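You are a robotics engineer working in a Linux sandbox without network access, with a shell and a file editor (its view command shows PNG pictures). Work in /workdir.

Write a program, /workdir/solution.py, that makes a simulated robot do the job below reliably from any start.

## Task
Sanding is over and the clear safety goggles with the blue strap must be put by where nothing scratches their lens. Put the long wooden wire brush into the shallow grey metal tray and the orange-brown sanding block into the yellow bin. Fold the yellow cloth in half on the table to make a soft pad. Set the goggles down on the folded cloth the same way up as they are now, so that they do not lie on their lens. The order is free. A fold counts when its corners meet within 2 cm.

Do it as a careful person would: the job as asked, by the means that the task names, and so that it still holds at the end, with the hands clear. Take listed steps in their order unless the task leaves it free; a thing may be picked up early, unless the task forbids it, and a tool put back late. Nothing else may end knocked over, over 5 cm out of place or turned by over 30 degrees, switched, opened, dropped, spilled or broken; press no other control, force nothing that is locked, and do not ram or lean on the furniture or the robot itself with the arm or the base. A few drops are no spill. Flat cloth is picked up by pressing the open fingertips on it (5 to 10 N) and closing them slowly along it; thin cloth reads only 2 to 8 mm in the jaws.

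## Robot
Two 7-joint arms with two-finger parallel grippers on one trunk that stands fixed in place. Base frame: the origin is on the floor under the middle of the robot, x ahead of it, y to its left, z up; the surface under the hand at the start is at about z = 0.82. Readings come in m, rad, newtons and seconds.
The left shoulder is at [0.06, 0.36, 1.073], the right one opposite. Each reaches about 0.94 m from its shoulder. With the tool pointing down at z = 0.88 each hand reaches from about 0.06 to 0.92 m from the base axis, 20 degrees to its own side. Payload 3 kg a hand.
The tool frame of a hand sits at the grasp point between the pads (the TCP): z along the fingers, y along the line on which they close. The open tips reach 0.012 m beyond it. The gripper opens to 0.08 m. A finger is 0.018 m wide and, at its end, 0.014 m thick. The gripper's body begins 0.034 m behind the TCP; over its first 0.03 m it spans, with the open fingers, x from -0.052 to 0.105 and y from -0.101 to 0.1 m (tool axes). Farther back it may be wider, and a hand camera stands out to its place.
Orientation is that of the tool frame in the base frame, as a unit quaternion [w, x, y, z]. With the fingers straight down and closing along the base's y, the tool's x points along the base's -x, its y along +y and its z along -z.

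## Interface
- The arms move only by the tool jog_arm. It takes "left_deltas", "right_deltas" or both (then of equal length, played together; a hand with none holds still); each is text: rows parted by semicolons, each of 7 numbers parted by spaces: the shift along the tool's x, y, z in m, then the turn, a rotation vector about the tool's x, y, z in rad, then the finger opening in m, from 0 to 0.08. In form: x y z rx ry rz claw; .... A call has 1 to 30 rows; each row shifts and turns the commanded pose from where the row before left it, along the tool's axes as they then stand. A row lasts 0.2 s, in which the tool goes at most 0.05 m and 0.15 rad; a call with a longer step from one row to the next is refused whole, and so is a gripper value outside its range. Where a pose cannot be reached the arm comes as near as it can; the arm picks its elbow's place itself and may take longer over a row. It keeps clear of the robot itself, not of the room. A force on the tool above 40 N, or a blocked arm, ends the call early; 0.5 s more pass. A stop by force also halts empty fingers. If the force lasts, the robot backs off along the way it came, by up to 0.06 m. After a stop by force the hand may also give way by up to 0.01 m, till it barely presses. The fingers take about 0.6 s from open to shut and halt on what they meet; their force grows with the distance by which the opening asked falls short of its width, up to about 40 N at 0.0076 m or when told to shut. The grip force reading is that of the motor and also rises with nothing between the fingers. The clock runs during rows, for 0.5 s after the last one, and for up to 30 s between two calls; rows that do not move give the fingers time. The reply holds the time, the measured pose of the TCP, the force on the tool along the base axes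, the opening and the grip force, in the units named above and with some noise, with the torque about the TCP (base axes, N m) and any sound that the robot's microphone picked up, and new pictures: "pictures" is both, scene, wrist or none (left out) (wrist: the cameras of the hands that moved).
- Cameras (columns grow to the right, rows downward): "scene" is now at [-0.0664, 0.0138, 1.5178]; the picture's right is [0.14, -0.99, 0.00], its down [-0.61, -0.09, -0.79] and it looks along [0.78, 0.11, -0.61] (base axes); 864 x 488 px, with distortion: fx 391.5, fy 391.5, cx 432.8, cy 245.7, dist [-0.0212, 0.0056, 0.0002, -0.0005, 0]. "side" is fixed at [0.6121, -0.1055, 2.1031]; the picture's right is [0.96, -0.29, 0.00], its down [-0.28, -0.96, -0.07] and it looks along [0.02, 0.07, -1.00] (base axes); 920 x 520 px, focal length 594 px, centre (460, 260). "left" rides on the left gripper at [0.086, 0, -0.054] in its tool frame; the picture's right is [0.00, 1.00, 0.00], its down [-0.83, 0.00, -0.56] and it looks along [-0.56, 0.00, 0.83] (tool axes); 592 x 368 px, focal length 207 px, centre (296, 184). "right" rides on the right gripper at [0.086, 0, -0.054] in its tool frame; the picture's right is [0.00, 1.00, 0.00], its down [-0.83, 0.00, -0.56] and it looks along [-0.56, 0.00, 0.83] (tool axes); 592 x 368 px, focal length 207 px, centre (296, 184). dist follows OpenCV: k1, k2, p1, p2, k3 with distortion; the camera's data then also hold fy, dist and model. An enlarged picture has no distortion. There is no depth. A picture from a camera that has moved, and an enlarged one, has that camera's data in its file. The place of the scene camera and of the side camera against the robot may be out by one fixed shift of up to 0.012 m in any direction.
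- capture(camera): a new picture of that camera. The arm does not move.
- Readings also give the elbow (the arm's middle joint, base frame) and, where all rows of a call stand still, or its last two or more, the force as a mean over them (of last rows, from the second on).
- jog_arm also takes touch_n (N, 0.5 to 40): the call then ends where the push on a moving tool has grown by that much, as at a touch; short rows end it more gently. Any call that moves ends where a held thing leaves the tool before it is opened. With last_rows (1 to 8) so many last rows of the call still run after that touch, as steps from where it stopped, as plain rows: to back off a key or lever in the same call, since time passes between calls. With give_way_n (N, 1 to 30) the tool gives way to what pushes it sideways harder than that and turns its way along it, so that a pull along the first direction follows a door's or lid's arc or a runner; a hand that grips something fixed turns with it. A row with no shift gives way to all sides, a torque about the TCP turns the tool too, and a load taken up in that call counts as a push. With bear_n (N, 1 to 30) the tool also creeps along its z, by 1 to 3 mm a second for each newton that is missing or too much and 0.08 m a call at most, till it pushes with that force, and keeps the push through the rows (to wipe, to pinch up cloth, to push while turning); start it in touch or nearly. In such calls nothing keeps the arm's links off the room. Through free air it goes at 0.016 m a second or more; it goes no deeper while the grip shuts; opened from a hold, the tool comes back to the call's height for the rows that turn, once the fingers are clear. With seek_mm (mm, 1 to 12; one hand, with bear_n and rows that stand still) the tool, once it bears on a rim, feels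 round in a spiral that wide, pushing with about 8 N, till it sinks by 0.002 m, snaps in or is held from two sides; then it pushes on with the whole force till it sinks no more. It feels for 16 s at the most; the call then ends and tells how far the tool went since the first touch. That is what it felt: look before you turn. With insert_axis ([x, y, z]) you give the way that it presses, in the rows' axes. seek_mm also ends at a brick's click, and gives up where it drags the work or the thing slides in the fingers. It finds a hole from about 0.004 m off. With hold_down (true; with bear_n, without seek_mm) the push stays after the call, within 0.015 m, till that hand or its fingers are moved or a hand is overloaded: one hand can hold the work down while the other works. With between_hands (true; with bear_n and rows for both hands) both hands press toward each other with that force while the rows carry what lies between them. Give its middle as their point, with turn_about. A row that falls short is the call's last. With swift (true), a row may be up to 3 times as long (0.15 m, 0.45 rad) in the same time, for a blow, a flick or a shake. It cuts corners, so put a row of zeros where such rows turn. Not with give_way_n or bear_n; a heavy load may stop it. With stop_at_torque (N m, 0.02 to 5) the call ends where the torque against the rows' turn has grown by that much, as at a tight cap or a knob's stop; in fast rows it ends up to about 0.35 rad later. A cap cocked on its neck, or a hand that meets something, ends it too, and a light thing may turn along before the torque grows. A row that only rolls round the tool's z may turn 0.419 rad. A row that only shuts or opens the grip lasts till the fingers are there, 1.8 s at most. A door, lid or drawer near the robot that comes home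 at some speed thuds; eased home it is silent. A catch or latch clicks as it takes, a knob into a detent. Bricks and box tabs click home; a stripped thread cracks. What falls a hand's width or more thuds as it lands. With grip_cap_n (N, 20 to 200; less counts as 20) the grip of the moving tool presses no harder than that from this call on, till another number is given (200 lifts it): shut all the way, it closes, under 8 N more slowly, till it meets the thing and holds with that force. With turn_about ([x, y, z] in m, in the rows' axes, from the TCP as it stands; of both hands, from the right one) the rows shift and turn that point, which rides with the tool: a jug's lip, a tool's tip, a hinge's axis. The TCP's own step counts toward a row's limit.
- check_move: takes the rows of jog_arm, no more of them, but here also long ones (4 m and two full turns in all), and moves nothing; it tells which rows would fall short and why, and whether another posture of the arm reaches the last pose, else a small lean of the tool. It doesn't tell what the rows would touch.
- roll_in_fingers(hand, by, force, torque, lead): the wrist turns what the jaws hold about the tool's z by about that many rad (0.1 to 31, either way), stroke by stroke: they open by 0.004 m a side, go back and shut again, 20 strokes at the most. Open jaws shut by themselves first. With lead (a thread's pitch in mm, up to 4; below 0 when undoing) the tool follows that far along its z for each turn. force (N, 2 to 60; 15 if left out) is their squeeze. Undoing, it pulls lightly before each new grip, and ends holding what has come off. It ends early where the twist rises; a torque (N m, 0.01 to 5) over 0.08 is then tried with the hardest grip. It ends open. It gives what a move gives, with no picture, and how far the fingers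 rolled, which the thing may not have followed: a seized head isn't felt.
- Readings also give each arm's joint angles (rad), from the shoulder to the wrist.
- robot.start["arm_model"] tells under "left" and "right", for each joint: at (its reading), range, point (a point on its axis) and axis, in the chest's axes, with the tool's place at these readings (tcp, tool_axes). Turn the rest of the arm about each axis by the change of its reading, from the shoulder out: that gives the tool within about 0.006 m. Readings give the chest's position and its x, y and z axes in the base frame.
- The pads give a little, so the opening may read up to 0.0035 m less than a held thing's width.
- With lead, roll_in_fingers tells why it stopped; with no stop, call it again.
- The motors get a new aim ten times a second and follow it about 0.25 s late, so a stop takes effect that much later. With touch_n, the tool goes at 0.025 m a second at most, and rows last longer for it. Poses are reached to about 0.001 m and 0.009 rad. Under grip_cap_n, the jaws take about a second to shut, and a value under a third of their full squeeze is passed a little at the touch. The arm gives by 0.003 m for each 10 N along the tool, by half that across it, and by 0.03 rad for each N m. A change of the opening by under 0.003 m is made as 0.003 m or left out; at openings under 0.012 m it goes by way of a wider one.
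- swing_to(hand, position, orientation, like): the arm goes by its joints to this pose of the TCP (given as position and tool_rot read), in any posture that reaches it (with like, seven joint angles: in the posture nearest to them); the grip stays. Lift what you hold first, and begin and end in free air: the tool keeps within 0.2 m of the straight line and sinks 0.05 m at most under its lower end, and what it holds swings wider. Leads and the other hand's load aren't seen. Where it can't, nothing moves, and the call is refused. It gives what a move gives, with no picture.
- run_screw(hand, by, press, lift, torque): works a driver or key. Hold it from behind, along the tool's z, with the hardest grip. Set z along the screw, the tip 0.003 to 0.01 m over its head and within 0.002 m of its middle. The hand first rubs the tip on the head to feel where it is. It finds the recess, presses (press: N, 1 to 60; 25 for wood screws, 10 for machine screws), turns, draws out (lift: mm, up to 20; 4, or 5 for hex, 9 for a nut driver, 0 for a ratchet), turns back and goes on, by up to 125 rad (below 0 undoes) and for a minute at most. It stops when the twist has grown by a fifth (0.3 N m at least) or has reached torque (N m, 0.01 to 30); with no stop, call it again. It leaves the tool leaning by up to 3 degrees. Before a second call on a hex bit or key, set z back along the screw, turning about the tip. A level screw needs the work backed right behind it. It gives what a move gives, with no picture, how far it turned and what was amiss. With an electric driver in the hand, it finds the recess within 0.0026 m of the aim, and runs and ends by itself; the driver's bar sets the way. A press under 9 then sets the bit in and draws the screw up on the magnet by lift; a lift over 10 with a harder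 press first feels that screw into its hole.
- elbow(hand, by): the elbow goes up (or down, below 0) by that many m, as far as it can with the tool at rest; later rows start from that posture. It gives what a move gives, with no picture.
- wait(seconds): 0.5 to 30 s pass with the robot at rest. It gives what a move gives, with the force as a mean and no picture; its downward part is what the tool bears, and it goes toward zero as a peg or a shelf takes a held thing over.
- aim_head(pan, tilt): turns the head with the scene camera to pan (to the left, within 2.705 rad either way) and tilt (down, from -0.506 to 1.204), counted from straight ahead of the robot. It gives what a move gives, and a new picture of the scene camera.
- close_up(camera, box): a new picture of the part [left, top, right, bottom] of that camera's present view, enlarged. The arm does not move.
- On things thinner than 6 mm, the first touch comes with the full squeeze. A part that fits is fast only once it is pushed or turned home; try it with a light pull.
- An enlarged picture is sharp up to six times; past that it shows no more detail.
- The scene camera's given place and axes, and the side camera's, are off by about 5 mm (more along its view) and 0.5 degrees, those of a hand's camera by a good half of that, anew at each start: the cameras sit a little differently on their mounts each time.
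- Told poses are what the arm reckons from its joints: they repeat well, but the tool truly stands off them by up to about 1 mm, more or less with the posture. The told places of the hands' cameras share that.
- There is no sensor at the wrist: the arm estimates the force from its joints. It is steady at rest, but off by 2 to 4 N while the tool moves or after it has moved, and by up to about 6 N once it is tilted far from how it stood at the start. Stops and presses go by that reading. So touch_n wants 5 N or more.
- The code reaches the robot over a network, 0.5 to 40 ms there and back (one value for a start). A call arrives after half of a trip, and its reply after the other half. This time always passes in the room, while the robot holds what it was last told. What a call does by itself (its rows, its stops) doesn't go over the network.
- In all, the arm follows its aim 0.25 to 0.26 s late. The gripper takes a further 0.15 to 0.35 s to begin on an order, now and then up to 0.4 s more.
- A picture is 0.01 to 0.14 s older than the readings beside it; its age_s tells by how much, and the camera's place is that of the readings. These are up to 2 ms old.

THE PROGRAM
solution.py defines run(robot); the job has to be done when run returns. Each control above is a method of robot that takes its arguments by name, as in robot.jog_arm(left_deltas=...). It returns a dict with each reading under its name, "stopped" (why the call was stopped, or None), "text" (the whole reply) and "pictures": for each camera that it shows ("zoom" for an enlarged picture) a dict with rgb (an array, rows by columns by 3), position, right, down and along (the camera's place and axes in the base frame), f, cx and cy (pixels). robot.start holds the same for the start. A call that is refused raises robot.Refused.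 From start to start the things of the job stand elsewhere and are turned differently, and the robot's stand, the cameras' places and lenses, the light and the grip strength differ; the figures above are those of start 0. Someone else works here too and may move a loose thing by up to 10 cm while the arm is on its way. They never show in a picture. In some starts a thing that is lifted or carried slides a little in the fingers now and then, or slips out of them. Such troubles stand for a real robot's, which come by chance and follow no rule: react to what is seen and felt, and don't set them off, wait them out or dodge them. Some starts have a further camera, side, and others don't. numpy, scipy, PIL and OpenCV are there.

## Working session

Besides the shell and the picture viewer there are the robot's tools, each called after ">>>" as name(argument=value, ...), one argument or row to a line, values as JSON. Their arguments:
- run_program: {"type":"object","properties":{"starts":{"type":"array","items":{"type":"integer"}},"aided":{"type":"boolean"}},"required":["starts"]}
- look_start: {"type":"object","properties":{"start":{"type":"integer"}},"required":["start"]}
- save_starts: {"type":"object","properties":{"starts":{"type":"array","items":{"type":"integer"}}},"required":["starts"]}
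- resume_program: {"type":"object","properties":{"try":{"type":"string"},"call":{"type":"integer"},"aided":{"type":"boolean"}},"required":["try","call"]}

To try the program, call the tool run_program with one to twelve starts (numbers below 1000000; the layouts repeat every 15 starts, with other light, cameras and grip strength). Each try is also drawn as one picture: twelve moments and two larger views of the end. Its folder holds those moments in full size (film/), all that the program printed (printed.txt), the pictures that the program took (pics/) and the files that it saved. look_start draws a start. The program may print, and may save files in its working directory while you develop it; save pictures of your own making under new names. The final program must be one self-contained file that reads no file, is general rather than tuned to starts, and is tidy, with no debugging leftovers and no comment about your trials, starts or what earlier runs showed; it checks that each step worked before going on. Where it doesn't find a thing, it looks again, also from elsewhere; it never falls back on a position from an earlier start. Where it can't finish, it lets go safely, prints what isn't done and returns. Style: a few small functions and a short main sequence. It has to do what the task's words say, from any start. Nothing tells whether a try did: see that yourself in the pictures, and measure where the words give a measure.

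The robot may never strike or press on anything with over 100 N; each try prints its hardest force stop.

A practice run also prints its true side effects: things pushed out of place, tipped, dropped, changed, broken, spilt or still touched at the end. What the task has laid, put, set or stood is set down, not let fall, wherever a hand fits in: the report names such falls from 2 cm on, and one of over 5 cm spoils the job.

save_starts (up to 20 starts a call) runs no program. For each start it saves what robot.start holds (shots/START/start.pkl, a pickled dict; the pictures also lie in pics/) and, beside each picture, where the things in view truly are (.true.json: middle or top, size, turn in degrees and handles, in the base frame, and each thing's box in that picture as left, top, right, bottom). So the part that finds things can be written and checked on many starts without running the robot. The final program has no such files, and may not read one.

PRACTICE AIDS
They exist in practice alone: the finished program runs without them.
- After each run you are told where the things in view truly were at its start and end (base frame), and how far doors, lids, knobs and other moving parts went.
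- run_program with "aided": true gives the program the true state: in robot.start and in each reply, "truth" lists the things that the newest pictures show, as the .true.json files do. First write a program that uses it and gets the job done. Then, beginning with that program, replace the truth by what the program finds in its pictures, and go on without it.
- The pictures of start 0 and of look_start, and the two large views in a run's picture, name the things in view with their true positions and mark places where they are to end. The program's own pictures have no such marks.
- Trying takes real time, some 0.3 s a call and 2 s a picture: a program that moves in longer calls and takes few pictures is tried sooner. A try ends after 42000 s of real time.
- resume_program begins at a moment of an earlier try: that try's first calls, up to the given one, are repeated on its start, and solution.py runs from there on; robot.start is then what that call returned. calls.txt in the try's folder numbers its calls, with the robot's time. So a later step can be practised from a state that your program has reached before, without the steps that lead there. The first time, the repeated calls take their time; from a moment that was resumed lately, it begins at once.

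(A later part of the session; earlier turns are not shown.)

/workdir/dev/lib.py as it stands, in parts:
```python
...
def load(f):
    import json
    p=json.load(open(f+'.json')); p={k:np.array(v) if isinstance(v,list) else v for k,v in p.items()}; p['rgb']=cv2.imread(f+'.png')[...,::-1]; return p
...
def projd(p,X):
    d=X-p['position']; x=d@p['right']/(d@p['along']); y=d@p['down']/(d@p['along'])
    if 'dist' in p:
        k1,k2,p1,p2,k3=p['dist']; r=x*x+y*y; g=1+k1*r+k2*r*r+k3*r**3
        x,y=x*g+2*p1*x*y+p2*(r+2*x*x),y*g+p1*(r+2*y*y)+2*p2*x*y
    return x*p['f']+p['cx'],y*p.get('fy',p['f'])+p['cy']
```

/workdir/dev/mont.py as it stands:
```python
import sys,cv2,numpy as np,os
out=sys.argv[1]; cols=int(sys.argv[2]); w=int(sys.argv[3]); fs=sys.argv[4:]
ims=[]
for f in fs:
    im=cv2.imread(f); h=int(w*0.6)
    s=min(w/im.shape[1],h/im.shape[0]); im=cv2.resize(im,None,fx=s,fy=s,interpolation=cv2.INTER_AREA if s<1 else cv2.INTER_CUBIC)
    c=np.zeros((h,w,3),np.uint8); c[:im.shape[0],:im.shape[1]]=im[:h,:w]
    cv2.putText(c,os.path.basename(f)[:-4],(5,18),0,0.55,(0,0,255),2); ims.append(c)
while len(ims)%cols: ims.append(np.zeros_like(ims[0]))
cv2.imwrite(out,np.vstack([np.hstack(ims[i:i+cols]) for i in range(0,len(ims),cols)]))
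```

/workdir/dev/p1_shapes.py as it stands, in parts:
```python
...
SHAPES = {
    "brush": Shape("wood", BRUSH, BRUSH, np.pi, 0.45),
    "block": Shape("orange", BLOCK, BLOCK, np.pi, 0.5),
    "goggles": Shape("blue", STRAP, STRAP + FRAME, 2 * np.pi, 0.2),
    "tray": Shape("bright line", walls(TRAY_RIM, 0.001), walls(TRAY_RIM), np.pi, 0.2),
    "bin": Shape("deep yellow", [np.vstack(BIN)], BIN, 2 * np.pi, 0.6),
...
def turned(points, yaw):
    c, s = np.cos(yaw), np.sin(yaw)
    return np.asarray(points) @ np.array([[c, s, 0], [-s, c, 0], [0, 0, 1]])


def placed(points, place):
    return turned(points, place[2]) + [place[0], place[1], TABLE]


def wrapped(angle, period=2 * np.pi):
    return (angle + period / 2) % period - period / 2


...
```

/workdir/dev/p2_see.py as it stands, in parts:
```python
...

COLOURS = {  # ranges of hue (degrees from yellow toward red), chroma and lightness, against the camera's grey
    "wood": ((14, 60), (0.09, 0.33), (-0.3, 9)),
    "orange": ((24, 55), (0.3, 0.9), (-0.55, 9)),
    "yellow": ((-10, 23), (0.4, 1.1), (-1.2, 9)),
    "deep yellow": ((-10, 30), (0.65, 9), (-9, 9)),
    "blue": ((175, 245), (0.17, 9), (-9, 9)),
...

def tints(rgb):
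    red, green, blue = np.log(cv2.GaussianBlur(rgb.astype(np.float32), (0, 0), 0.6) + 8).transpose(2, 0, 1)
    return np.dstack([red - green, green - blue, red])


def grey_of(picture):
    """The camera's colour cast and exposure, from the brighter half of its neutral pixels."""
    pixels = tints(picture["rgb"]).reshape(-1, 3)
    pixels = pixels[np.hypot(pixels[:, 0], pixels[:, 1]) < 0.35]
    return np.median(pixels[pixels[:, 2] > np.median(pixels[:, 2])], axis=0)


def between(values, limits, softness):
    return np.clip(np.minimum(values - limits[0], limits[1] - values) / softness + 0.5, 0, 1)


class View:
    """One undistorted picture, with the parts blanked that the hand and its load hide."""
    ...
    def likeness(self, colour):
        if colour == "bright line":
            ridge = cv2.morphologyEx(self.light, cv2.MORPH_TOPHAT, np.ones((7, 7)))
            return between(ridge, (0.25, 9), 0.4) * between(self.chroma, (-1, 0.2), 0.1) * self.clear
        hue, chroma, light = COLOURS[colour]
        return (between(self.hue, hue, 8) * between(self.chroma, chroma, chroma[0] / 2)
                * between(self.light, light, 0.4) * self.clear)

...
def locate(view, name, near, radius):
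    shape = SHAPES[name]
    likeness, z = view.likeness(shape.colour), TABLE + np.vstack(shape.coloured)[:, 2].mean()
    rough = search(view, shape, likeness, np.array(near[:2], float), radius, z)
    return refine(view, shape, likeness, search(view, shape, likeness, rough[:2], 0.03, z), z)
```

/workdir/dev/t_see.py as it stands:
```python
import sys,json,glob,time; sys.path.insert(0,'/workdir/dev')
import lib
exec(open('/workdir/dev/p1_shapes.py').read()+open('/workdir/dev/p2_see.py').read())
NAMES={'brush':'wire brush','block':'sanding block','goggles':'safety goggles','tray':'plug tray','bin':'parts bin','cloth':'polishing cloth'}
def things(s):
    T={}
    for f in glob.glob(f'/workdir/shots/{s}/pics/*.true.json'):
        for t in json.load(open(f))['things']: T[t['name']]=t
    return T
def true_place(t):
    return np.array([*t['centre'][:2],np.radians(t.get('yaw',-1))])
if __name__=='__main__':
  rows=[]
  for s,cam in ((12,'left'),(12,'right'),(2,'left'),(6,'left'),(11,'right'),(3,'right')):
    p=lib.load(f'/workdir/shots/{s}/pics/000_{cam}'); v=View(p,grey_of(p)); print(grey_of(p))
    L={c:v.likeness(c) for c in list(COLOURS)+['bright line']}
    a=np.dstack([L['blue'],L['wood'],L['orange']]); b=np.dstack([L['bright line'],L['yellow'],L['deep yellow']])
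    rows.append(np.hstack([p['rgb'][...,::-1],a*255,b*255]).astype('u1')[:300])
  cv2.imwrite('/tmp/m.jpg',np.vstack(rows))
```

View /tmp/m.jpg

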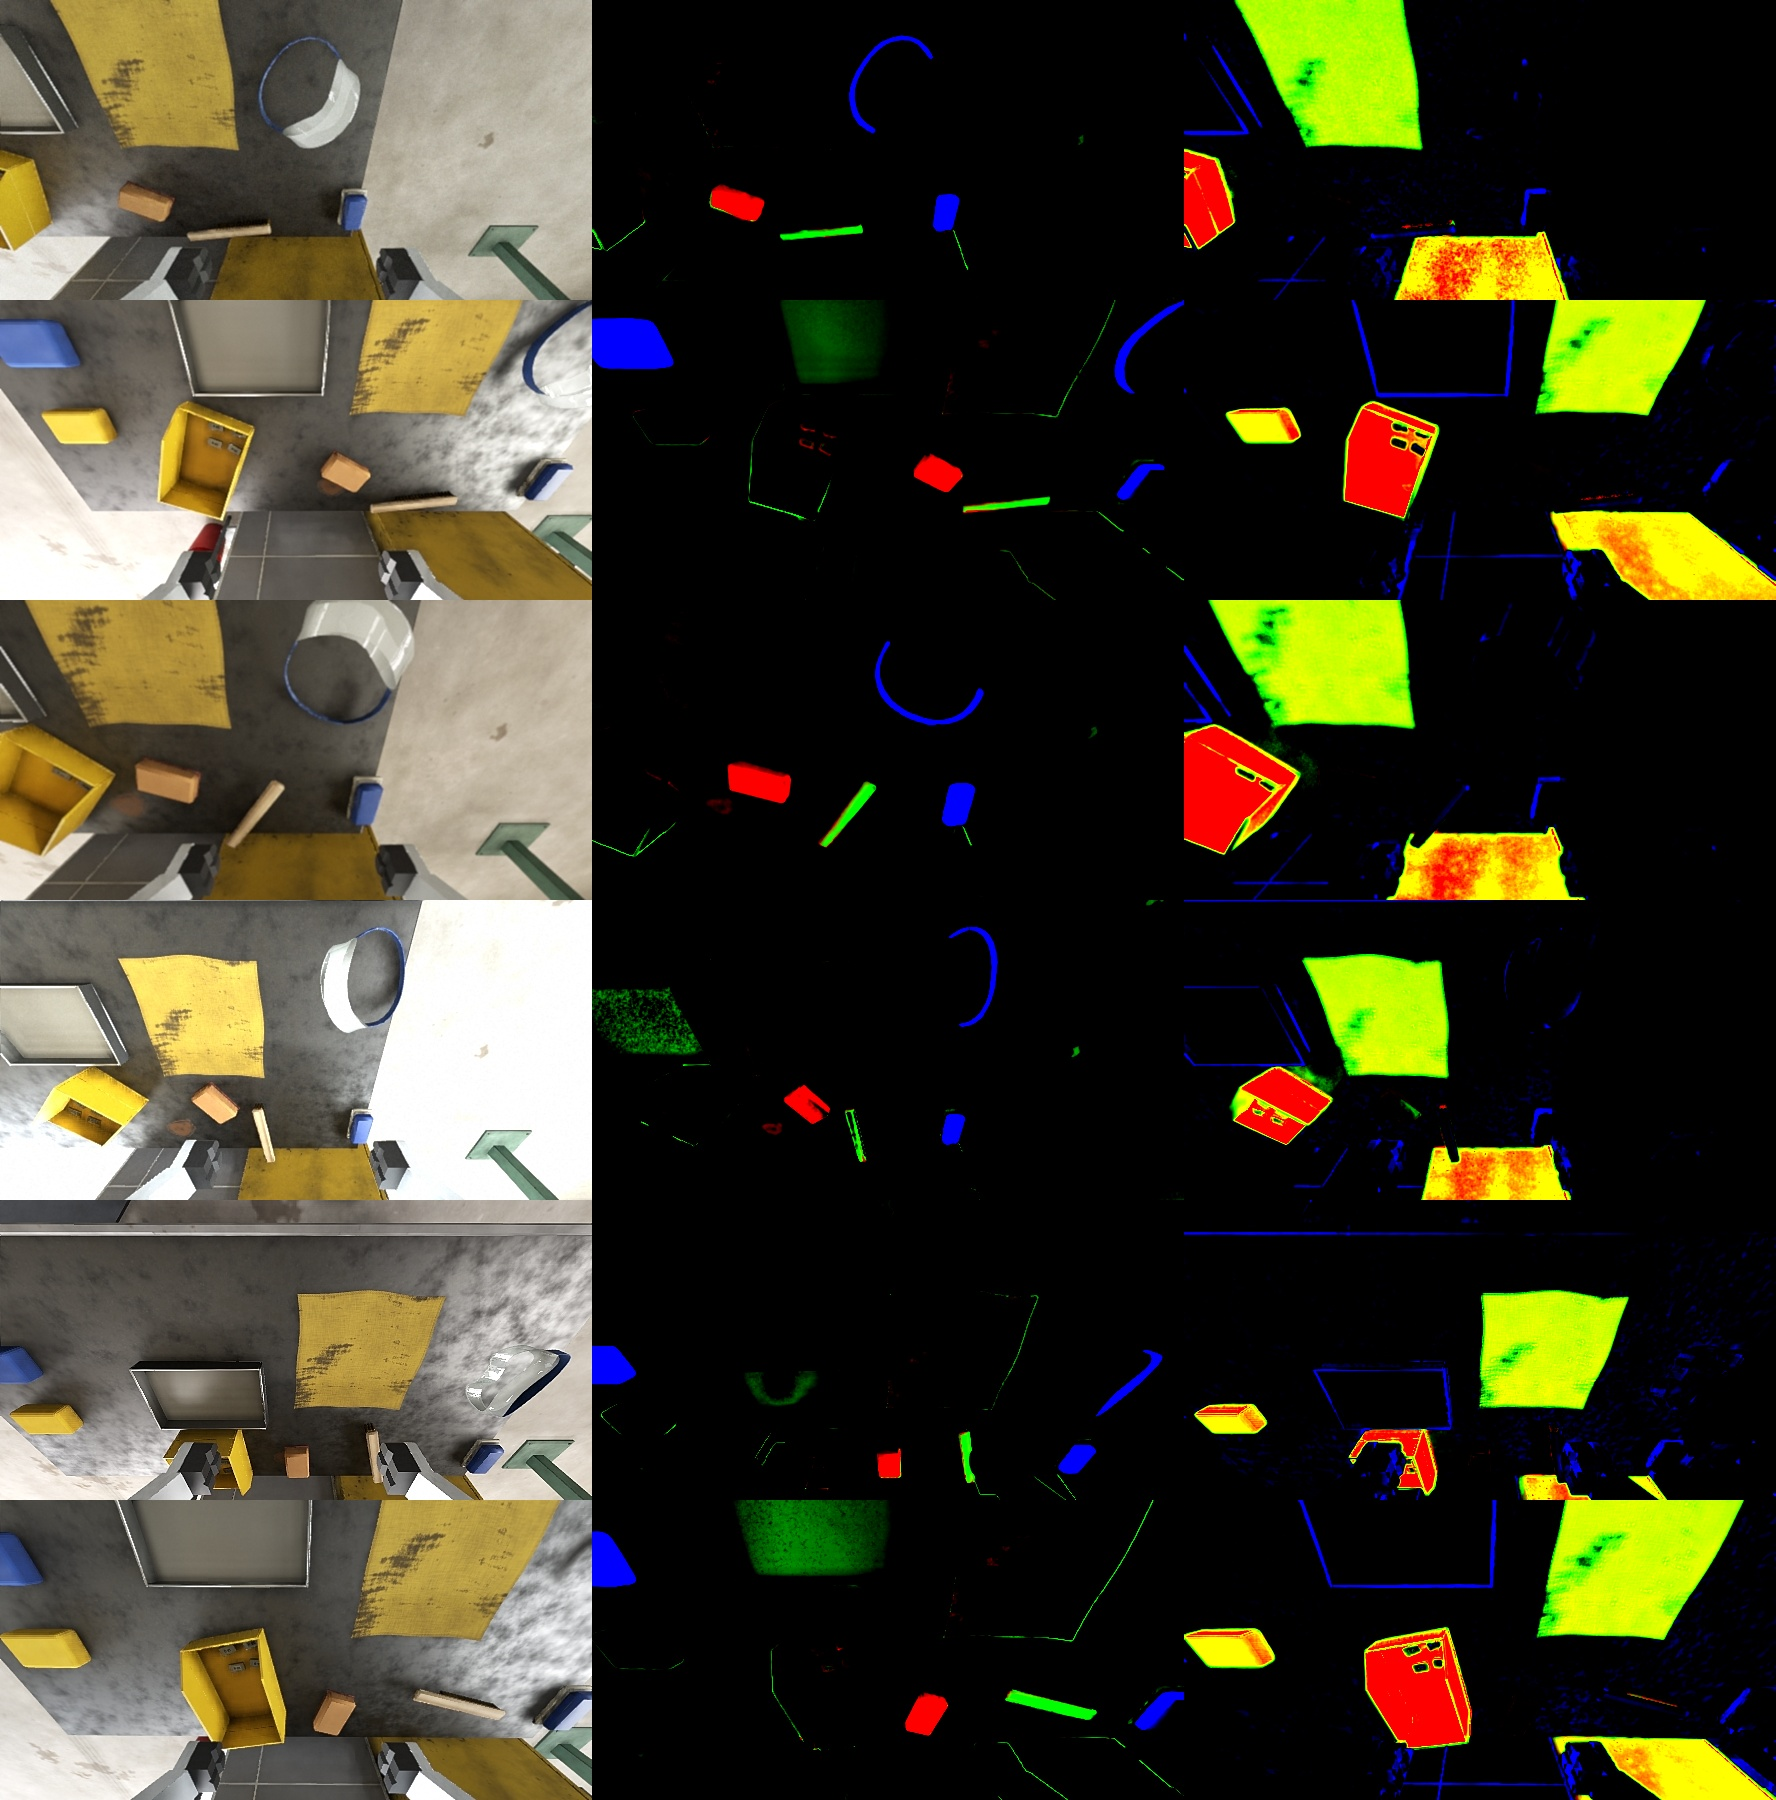

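>>> save_starts(
  starts=[100,101,102,103,104,105,106,107,108,109,110,111,112,113,114,115,116,117,118,119],
)

```text
shots/100: start.pkl, pics/000_scene.true.json, pics/000_right.true.json, pics/000_left.true.json, pics/000_side.true.json
shots/101: start.pkl, pics/000_scene.true.json, pics/000_right.true.json, pics/000_left.true.json, pics/000_side.true.json
shots/102: start.pkl, pics/000_scene.true.json, pics/000_right.true.json, pics/000_left.true.json, pics/000_side.true.json
shots/103: start.pkl, pics/000_scene.true.json, pics/000_right.true.json, pics/000_left.true.json, pics/000_side.true.json
shots/104: start.pkl, pics/000_scene.true.json, pics/000_right.true.json, pics/000_left.true.json, pics/000_side.true.json
shots/105: start.pkl, pics/000_scene.true.json, pics/000_right.true.json, pics/000_left.true.json, pics/000_side.true.json
shots/106: start.pkl, pics/000_scene.true.json, pics/000_right.true.json, pics/000_left.true.json, pics/000_side.true.json
shots/107: start.pkl, pics/000_scene.true.json, pics/000_right.true.json, pics/000_left.true.json, pics/000_side.true.json
shots/108: start.pkl, pics/000_scene.true.json, pics/000_right.true.json, pics/000_left.true.json, pics/000_side.true.json
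shots/109: start.pkl, pics/000_scene.true.json, pics/000_right.true.json, pics/000_left.true.json, pics/000_side.true.json
shots/110: start.pkl, pics/000_scene.true.json, pics/000_right.true.json, pics/000_left.true.json, pics/000_side.true.json
shots/111: start.pkl, pics/000_scene.true.json, pics/000_right.true.json, pics/000_left.true.json, pics/000_side.true.json
shots/112: start.pkl, pics/000_scene.true.json, pics/000_right.true.json, pics/000_left.true.json, pics/000_side.true.json
shots/113: start.pkl, pics/000_scene.true.json, pics/000_right.true.json, pics/000_left.true.json, pics/000_side.true.json
shots/114: start.pkl, pics/000_scene.true.json, pics/000_right.true.json, pics/000_left.true.json, pics/000_side.true.json
shots/115: start.pkl, pics/000_scene.true.json, pics/000_right.true.json, pics/000_left.true.json, pics/000_side.true.json
shots/116: start.pkl, pics/000_scene.true.json, pics/000_right.true.json, pics/000_left.true.json, pics/000_side.true.json
shots/117: start.pkl, pics/000_scene.true.json, pics/000_right.true.json, pics/000_left.true.json, pics/000_side.true.json
shots/118: start.pkl, pics/000_scene.true.json, pics/000_right.true.json, pics/000_left.true.json, pics/000_side.true.json
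shots/119: start.pkl, pics/000_scene.true.json, pics/000_right.true.json, pics/000_left.true.json, pics/000_side.true.json
```

>>> save_starts(
  starts=[120,121,122,123,124,125,126,127,128,129,130,131,132,133,134,135,136,137,138,139],
)

```text
shots/120: start.pkl, pics/000_scene.true.json, pics/000_right.true.json, pics/000_left.true.json, pics/000_side.true.json
shots/121: start.pkl, pics/000_scene.true.json, pics/000_right.true.json, pics/000_left.true.json, pics/000_side.true.json
shots/122: start.pkl, pics/000_scene.true.json, pics/000_right.true.json, pics/000_left.true.json, pics/000_side.true.json
shots/123: start.pkl, pics/000_scene.true.json, pics/000_right.true.json, pics/000_left.true.json, pics/000_side.true.json
shots/124: start.pkl, pics/000_scene.true.json, pics/000_right.true.json, pics/000_left.true.json, pics/000_side.true.json
shots/125: start.pkl, pics/000_scene.true.json, pics/000_right.true.json, pics/000_left.true.json, pics/000_side.true.json
shots/126: start.pkl, pics/000_scene.true.json, pics/000_right.true.json, pics/000_left.true.json, pics/000_side.true.json
shots/127: start.pkl, pics/000_scene.true.json, pics/000_right.true.json, pics/000_left.true.json, pics/000_side.true.json
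shots/128: start.pkl, pics/000_scene.true.json, pics/000_right.true.json, pics/000_left.true.json, pics/000_side.true.json
shots/129: start.pkl, pics/000_scene.true.json, pics/000_right.true.json, pics/000_left.true.json, pics/000_side.true.json
shots/130: start.pkl, pics/000_scene.true.json, pics/000_right.true.json, pics/000_left.true.json, pics/000_side.true.json
shots/131: start.pkl, pics/000_scene.true.json, pics/000_right.true.json, pics/000_left.true.json, pics/000_side.true.json
shots/132: start.pkl, pics/000_scene.true.json, pics/000_right.true.json, pics/000_left.true.json, pics/000_side.true.json
shots/133: start.pkl, pics/000_scene.true.json, pics/000_right.true.json, pics/000_left.true.json, pics/000_side.true.json
shots/134: start.pkl, pics/000_scene.true.json, pics/000_right.true.json, pics/000_left.true.json, pics/000_side.true.json
shots/135: start.pkl, pics/000_scene.true.json, pics/000_right.true.json, pics/000_left.true.json, pics/000_side.true.json
shots/136: start.pkl, pics/000_scene.true.json, pics/000_right.true.json, pics/000_left.true.json, pics/000_side.true.json
shots/137: start.pkl, pics/000_scene.true.json, pics/000_right.true.json, pics/000_left.true.json, pics/000_side.true.json
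shots/138: start.pkl, pics/000_scene.true.json, pics/000_right.true.json, pics/000_left.true.json, pics/000_side.true.json
shots/139: start.pkl, pics/000_scene.true.json, pics/000_right.true.json, pics/000_left.true.json, pics/000_side.true.json
```

```bash
cd /workdir; python3 dev/mont.py /tmp/m.jpg 8 250 $(for i in $(seq 100 139); do ls shots/$i/pics/000_left.png shots/$i/pics/000_right.png; done); cat > /tmp/a.py <<'E'
import sys; sys.path.insert(0,'/workdir/dev')
from t_see import *
for s in range(100,140):
    A,B=things(s),things(s%15)
    d=[n for n in A if n in B and 'centre' in A[n] and 'weight' not in n and np.linalg.norm(np.array(A[n]['centre'])-B[n]['centre'])>0.004]
    if d: print(s,d)
E
python3 /tmp/a.py
```

```text
(no output)
```

View /tmp/m.jpg

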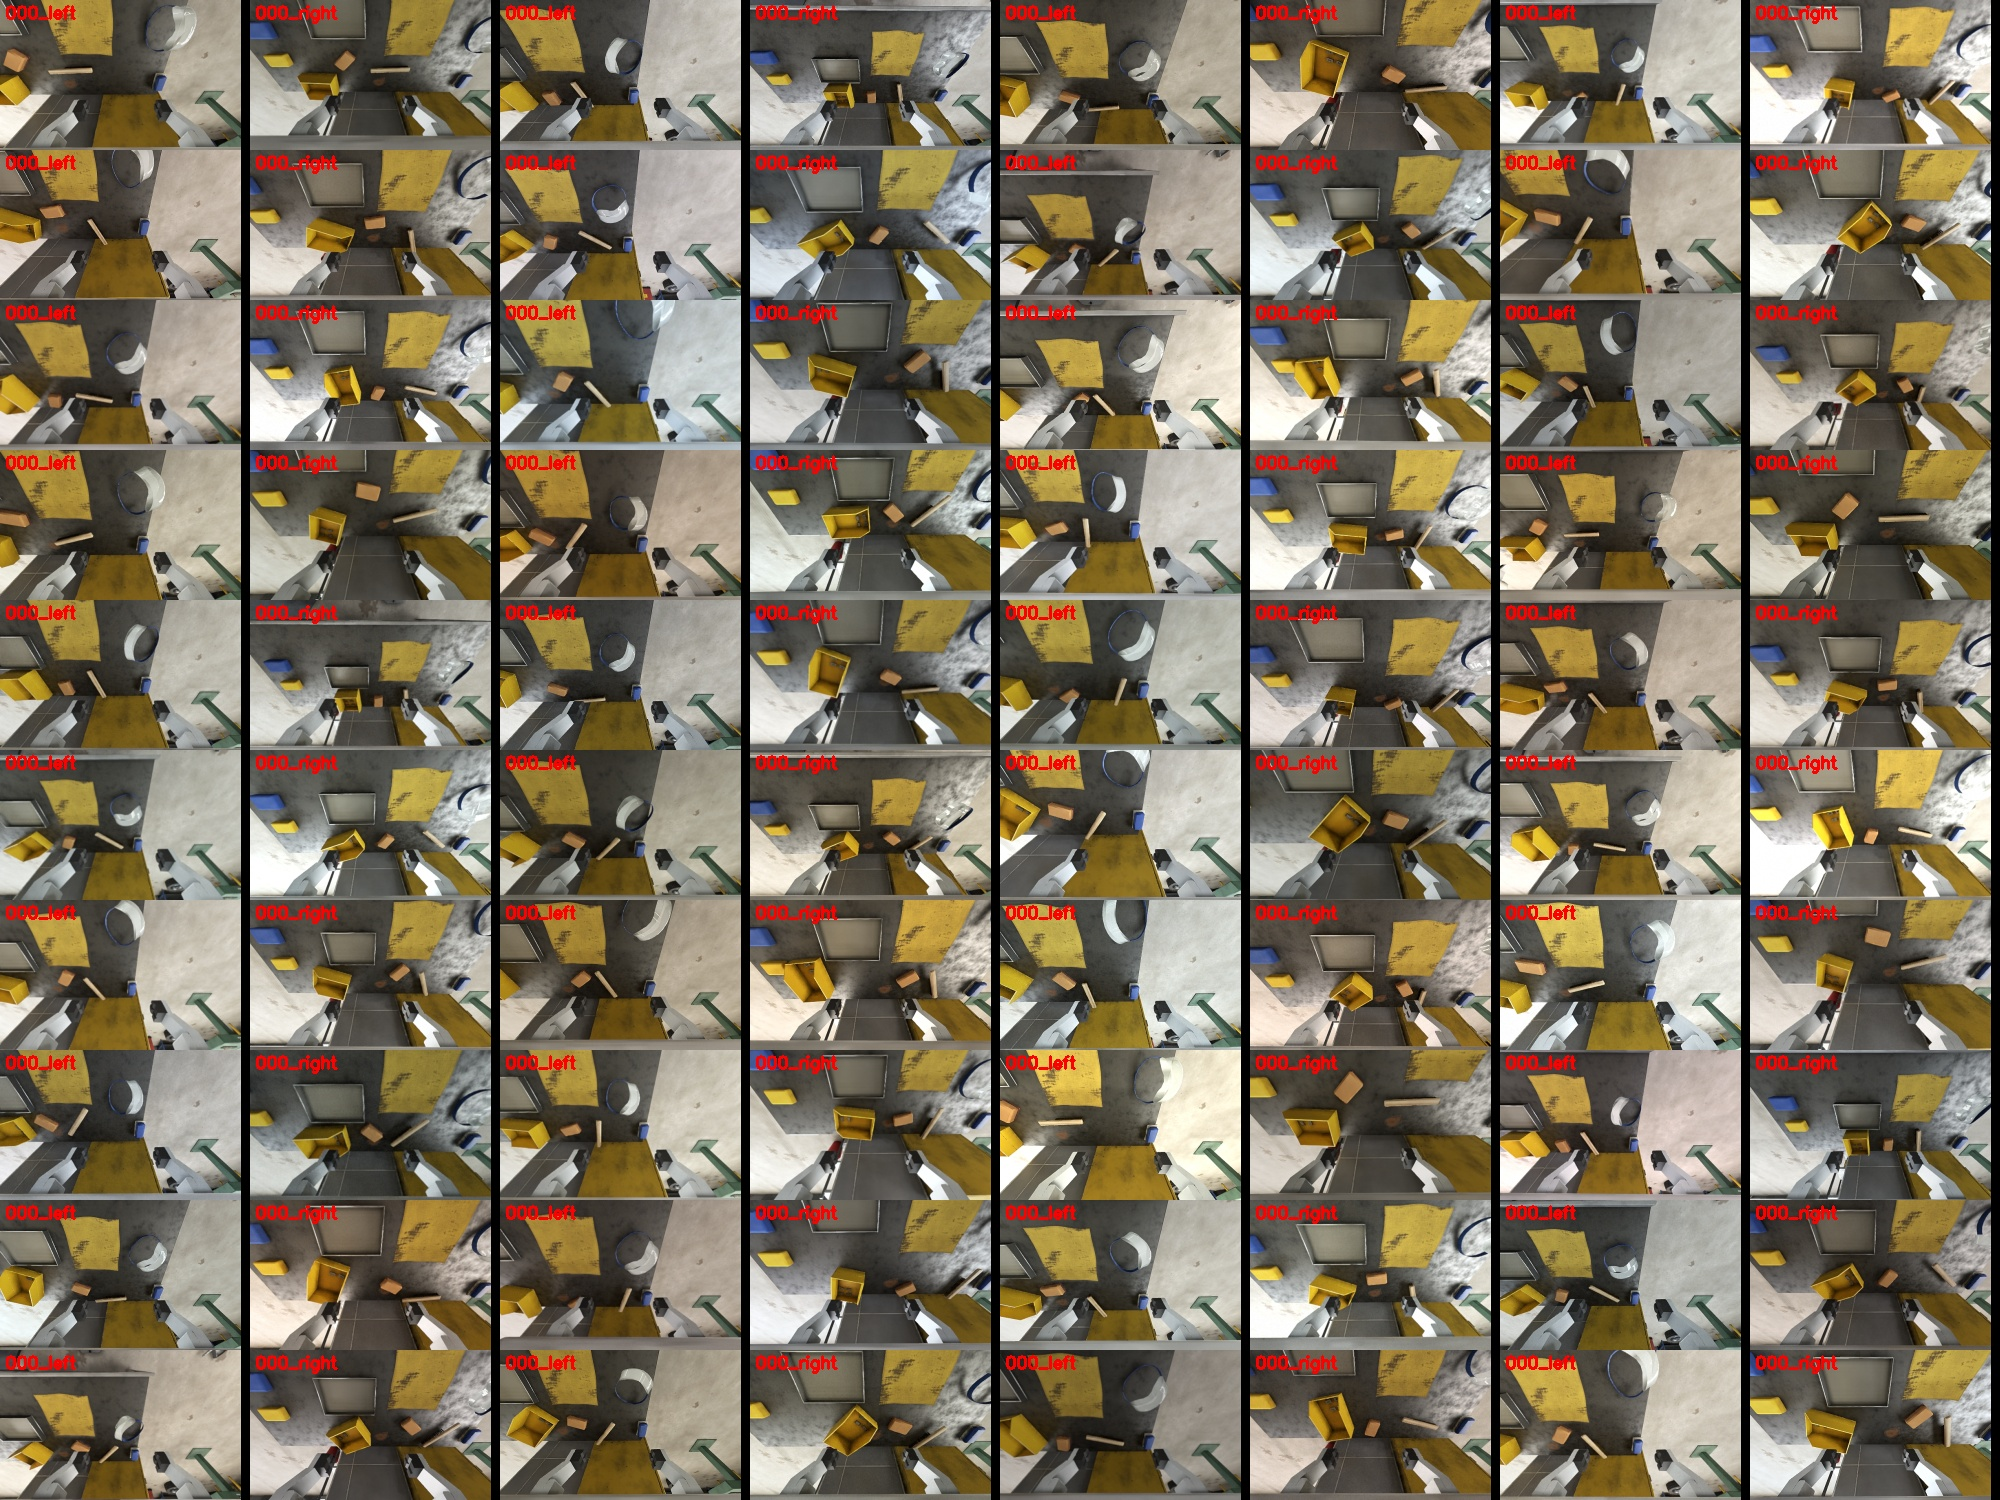

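```bash
cd /workdir && cat > /tmp/a.py <<'E'
import sys; sys.path.insert(0,'/workdir/dev')
from t_see import *
g=lambda a,b,z:np.array([(x,y,z) for x in np.linspace(-a,a,9) for y in np.linspace(-b,b,3)])
R={}
for s in list(range(15))+list(range(100,140)):
  T=things(s)
  for cam in ('left','right'):
    p=lib.load(f'shots/{s}/pics/000_{cam}'); t=tints(p['rgb']); px=t.reshape(-1,3); raw=p['rgb'].reshape(-1,3)
    neu=(np.hypot(px[:,0],px[:,1])<0.45)
    un=neu&(raw.max(1)<245)
    q=px[un]; med=np.median(q[:,2])
    top=t[:230].reshape(-1,3); un2=(np.hypot(top[:,0],top[:,1])<0.45)&(p['rgb'][:230].reshape(-1,3).max(1)<245)
    refs={'bright':grey_of(p),'unclipped':np.median(q,0),'dark':np.median(q[q[:,2]<med],0),'q30':np.percentile(q,30,0),'top30':np.percentile(top[un2],30,0),'top50':np.percentile(top[un2],50,0)}
    for n,loc in (('block',g(.03,.012,.035)),('brush',g(.08,.003,.036)),('cloth',g(.1,.1,0)),('tray',g(.08,.04,.004))):
        u,v=lib.projd(p,placed(loc,true_place(T[NAMES[n]])))
        ok=(u>2)&(u<590)&(v>2)&(v<232)
        if ok.mean()<0.6: continue
        c=np.median(t[v[ok].round().astype(int),u[ok].round().astype(int)],0)
        for k,r in refs.items(): R.setdefault((n,k),[]).append(c-r)
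for (n,k),v in R.items():
    v=np.array(v); h=np.degrees(np.arctan2(v[:,0],v[:,1])); c=np.hypot(v[:,0],v[:,1])
    print(f'{n:6s}{k:10s}',len(v),'hue',np.percentile(h,[0,5,50,95,100]).round(),'chroma',np.percentile(c,[0,5,50,95,100]).round(2),'light',np.percentile(v[:,2],[0,5,50,95,100]).round(2))
E
python3 /tmp/a.py
```

```text
Traceback (most recent call last):
  File "/tmp/a.py", line 15, in <module>
    u,v=lib.projd(p,placed(loc,true_place(T[NAMES[n]])))
                                          ~^^^^^^^^^^
KeyError: 'plug tray'
```

```bash
cd /workdir && sed -i "s|for f in glob.glob(f'/workdir/shots/{s}/pics/\*.true.json'):|for f in glob.glob(f'/workdir/shots/{s%15}/pics/*.true.json'):|" dev/t_see.py && python3 /tmp/a.py
```

```text
cloth bright     102 hue [ 9. 10. 11. 12. 13.] chroma [0.7  0.71 0.74 0.78 0.79] light [-0.16 -0.12 -0.03  0.12  0.16]
cloth unclipped  102 hue [ 9. 10. 11. 11. 12.] chroma [0.69 0.71 0.73 0.75 0.76] light [0.04 0.11 0.4  0.66 0.79]
cloth dark       102 hue [ 9.  9. 11. 11. 12.] chroma [0.67 0.68 0.71 0.73 0.74] light [0.71 0.75 0.84 0.93 0.98]
cloth q30        102 hue [10. 10. 11. 12. 12.] chroma [0.71 0.72 0.75 0.78 0.79] light [0.67 0.7  0.79 0.88 0.92]
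cloth top30      102 hue [ 9. 10. 11. 12. 12.] chroma [0.7  0.71 0.74 0.77 0.78] light [0.65 0.73 0.84 0.92 0.96]
cloth top50      102 hue [ 9. 10. 11. 12. 12.] chroma [0.68 0.7  0.72 0.74 0.75] light [-0.04  0.05  0.51  0.7   0.83]
tray  bright     71 hue [-6.  2. 17. 23. 27.] chroma [0.03 0.05 0.11 0.13 0.14] light [-0.54 -0.46 -0.3  -0.17 -0.15]
tray  unclipped  71 hue [-6.  4. 15. 19. 21.] chroma [0.03 0.05 0.08 0.1  0.11] light [-0.18 -0.11  0.13  0.31  0.58]
tray  dark       71 hue [-14.   6.  12.  17.  19.] chroma [0.01 0.04 0.06 0.07 0.09] light [0.26 0.36 0.51 0.66 0.73]
tray  q30        71 hue [ 7. 12. 18. 22. 25.] chroma [0.04 0.06 0.11 0.13 0.14] light [0.22 0.32 0.46 0.6  0.7 ]
tray  top30      71 hue [ 1.  8. 18. 21. 25.] chroma [0.03 0.05 0.1  0.12 0.14] light [0.24 0.35 0.49 0.64 0.72]
tray  top50      71 hue [-10.   2.  15.  19.  21.] chroma [0.02 0.04 0.07 0.09 0.11] light [-0.21 -0.04  0.19  0.37  0.63]
brush bright     65 hue [23. 25. 29. 33. 36.] chroma [0.06 0.14 0.2  0.26 0.34] light [-0.45 -0.15  0.07  0.25  0.29]
brush unclipped  65 hue [-9. 25. 30. 33. 35.] chroma [0.01 0.12 0.18 0.24 0.31] light [0.06 0.16 0.55 0.76 0.83]
brush dark       65 hue [-107.   24.   31.   35.   38.] chroma [0.01 0.1  0.16 0.22 0.28] light [0.39 0.76 0.93 1.02 1.07]
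brush q30        65 hue [17. 26. 30. 33. 35.] chroma [0.04 0.15 0.2  0.26 0.34] light [0.35 0.72 0.89 0.97 1.02]
brush top30      65 hue [14. 25. 29. 33. 36.] chroma [0.03 0.15 0.2  0.26 0.33] light [0.37 0.74 0.93 1.03 1.06]
brush top50      65 hue [-32.  25.  30.  36.  38.] chroma [0.01 0.11 0.18 0.24 0.3 ] light [-0.03  0.1   0.61  0.78  0.87]
block bright     80 hue [29. 32. 33. 35. 35.] chroma [0.44 0.45 0.49 0.52 0.53] light [-0.18 -0.11  0.02  0.16  0.24]
block unclipped  80 hue [31. 32. 34. 35. 36.] chroma [0.42 0.44 0.47 0.49 0.5 ] light [0.04 0.1  0.49 0.74 0.8 ]
block dark       80 hue [31. 32. 34. 36. 37.] chroma [0.41 0.43 0.44 0.46 0.48] light [0.74 0.79 0.86 0.95 0.98]
block q30        80 hue [31. 32. 34. 35. 36.] chroma [0.45 0.46 0.49 0.51 0.53] light [0.7  0.74 0.81 0.9  0.93]
block top30      80 hue [31. 32. 34. 35. 36.] chroma [0.43 0.45 0.48 0.51 0.52] light [0.67 0.77 0.86 0.94 0.98]
block top50      80 hue [31. 32. 34. 35. 37.] chroma [0.41 0.43 0.46 0.48 0.49] light [-0.02  0.04  0.55  0.76  0.84]
```

```bash
cd /workdir && python3 - <<'E'
import re
s=open('dev/p2_see.py').read()
a=s.index('COLOURS = {'); b=s.index('def tints')
s=s[:a]+'''COLOURS = {  # ranges of hue (degrees from yellow toward red), chroma and lightness, against the bench's grey
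    "wood": ((19, 55), (0.12, 0.38), (0.45, 9)),
    "orange": ((25, 55), (0.33, 0.95), (0.25, 9)),
    "yellow": ((-10, 23), (0.42, 1.1), (-0.3, 9)),
    "deep yellow": ((-10, 30), (0.65, 9), (-9, 9)),
    "blue": ((175, 245), (0.17, 9), (-9, 9)),
}


'''+s[b:]
a=s.index('def grey_of'); b=s.index('def between')
s=s[:a]+'''def grey_of(picture):
    """The camera's colour cast and exposure, from its darker neutral pixels."""
    pixels = tints(picture["rgb"])
    neutral = (np.hypot(pixels[..., 0], pixels[..., 1]) < 0.45) & (picture["rgb"].max(2) < 245)
    return np.percentile(pixels[neutral], 30, axis=0).astype(np.float32)


'''+s[b:]
open('dev/p2_see.py','w').write(s)
E
cat > dev/t_fit.py <<'E'
import sys; sys.path.insert(0,'/workdir/dev')
from t_see import *
names=sys.argv[1].split(','); ss=eval(sys.argv[2]) if len(sys.argv)>2 else list(range(15))+list(range(100,140))
rng=np.random.default_rng(0); R={}
for s in ss:
  T=things(s)
  for cam in ('left','right'):
    p=lib.load(f'/workdir/shots/{s}/pics/000_{cam}'); v=View(p,grey_of(p))
    for n in names:
        tp=true_place(T[NAMES[n]]); u,w=lib.projd(p,placed(np.vstack(SHAPES[n].solid),tp))
        if not ((u>2)&(u<590)&(w>2)&(w<245)).all(): continue
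        t0=time.time(); q,pl=locate(v,n,tp[:2]+rng.uniform(-.08,.08,2),0.12); dt=time.time()-t0
        e=np.r_[turned(np.r_[pl[:2]-tp[:2],0],-tp[2])[:2]*1000,np.degrees(wrapped(pl[2]-tp[2],SHAPES[n].period))]
        R.setdefault(n,[]).append([q,*e,dt])
        if np.hypot(*e[:2])>14 or abs(e[2])>7 or q<SHAPES[n].least_fit: print(n,s,cam,round(q,2),e.round(1))
for n,v in R.items():
    v=np.array(v); print(n,len(v),'q',np.percentile(v[:,0],[0,10,50,100]).round(2),'med',np.median(v[:,1:4],0).round(1),'mad',(1.5*np.median(abs(v[:,1:4]-np.median(v[:,1:4],0)),0)).round(1),'t',v[:,4].mean().round(2))
E
(python3 dev/t_fit.py brush,block,tray > /tmp/o1 & python3 dev/t_fit.py goggles,bin,cloth > /tmp/o2; wait); cat /tmp/o1 /tmp/o2
```

```text
brush 2 right 0.33 [ 0.5 -2.5  8.9]
brush 9 right 0.45 [-4.1  0.8  4.1]
brush 107 right 0.31 [3.8 2.3 7.9]
tray 109 right 0.42 [-37.9  47.5 -90. ]
tray 125 right 0.41 [-39.9  46.7 -90. ]
brush 129 right 0.45 [-5.2  8.7  6. ]
brush 133 right 0.22 [ 0.7  4.1 10.7]
brush 136 right 0.4 [-1.  13.2  6.7]
brush 139 right 0.43 [-3.7 -5.1  6.3]
tray 36 q [0.26 0.32 0.42 0.63] med [0.3 0.6 0. ] mad [3.4 2.8 0. ] t 0.23
block 80 q [0.7  0.8  0.88 0.95] med [0.  0.9 0.4] mad [4.8 4.1 1.4] t 0.1
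brush 51 q [0.22 0.45 0.67 0.86] med [-1.   0.8  0.3] mad [4.7 3.6 2.1] t 0.2
bin 12 right 0.87 [  2.5  44.2 175.7]
goggles 101 right 0.66 [  4.6 -16.6  -3.3]
bin 109 right 0.9 [-11.3  10.4   2.1]
goggles 116 right 0.54 [ -5.7 -13.5  -4. ]
bin 117 right 0.86 [  1.7  37.9 174.7]
goggles 47 q [0.53 0.55 0.63 0.71] med [ 0.8  1.4 -1.3] mad [3.3 4.7 1.9] t 0.32
cloth 52 q [0.93 0.94 0.95 0.96] med [-2.7  0.7 -0.6] mad [2.5 3.1 0.2] t 0.13
bin 14 q [0.86 0.87 0.91 0.95] med [-1.9  4.8  0.1] mad [4.5 8.1 1.6] t 0.37
```

```bash
cd /workdir && cat > /tmp/a.py <<'E'
import sys; sys.path.insert(0,'/workdir/dev')
from t_see import *
rows=[]
for s,cam in ((109,'right'),(125,'right'),(133,'right'),(107,'right'),(130,'left')):
    p=lib.load(f'/workdir/shots/{s}/pics/000_{cam}'); v=View(p,grey_of(p))
    L={c:v.likeness(c) for c in list(COLOURS)+['bright line']}
    a=np.dstack([L['blue'],L['wood'],L['orange']]); b=np.dstack([L['bright line']]*3)
    rows.append(np.hstack([p['rgb'][...,::-1],a*255,b*255]).astype('u1')[:280])
cv2.imwrite('/tmp/m.jpg',np.vstack(rows))
E
python3 /tmp/a.py
```

```text
(no output)
```

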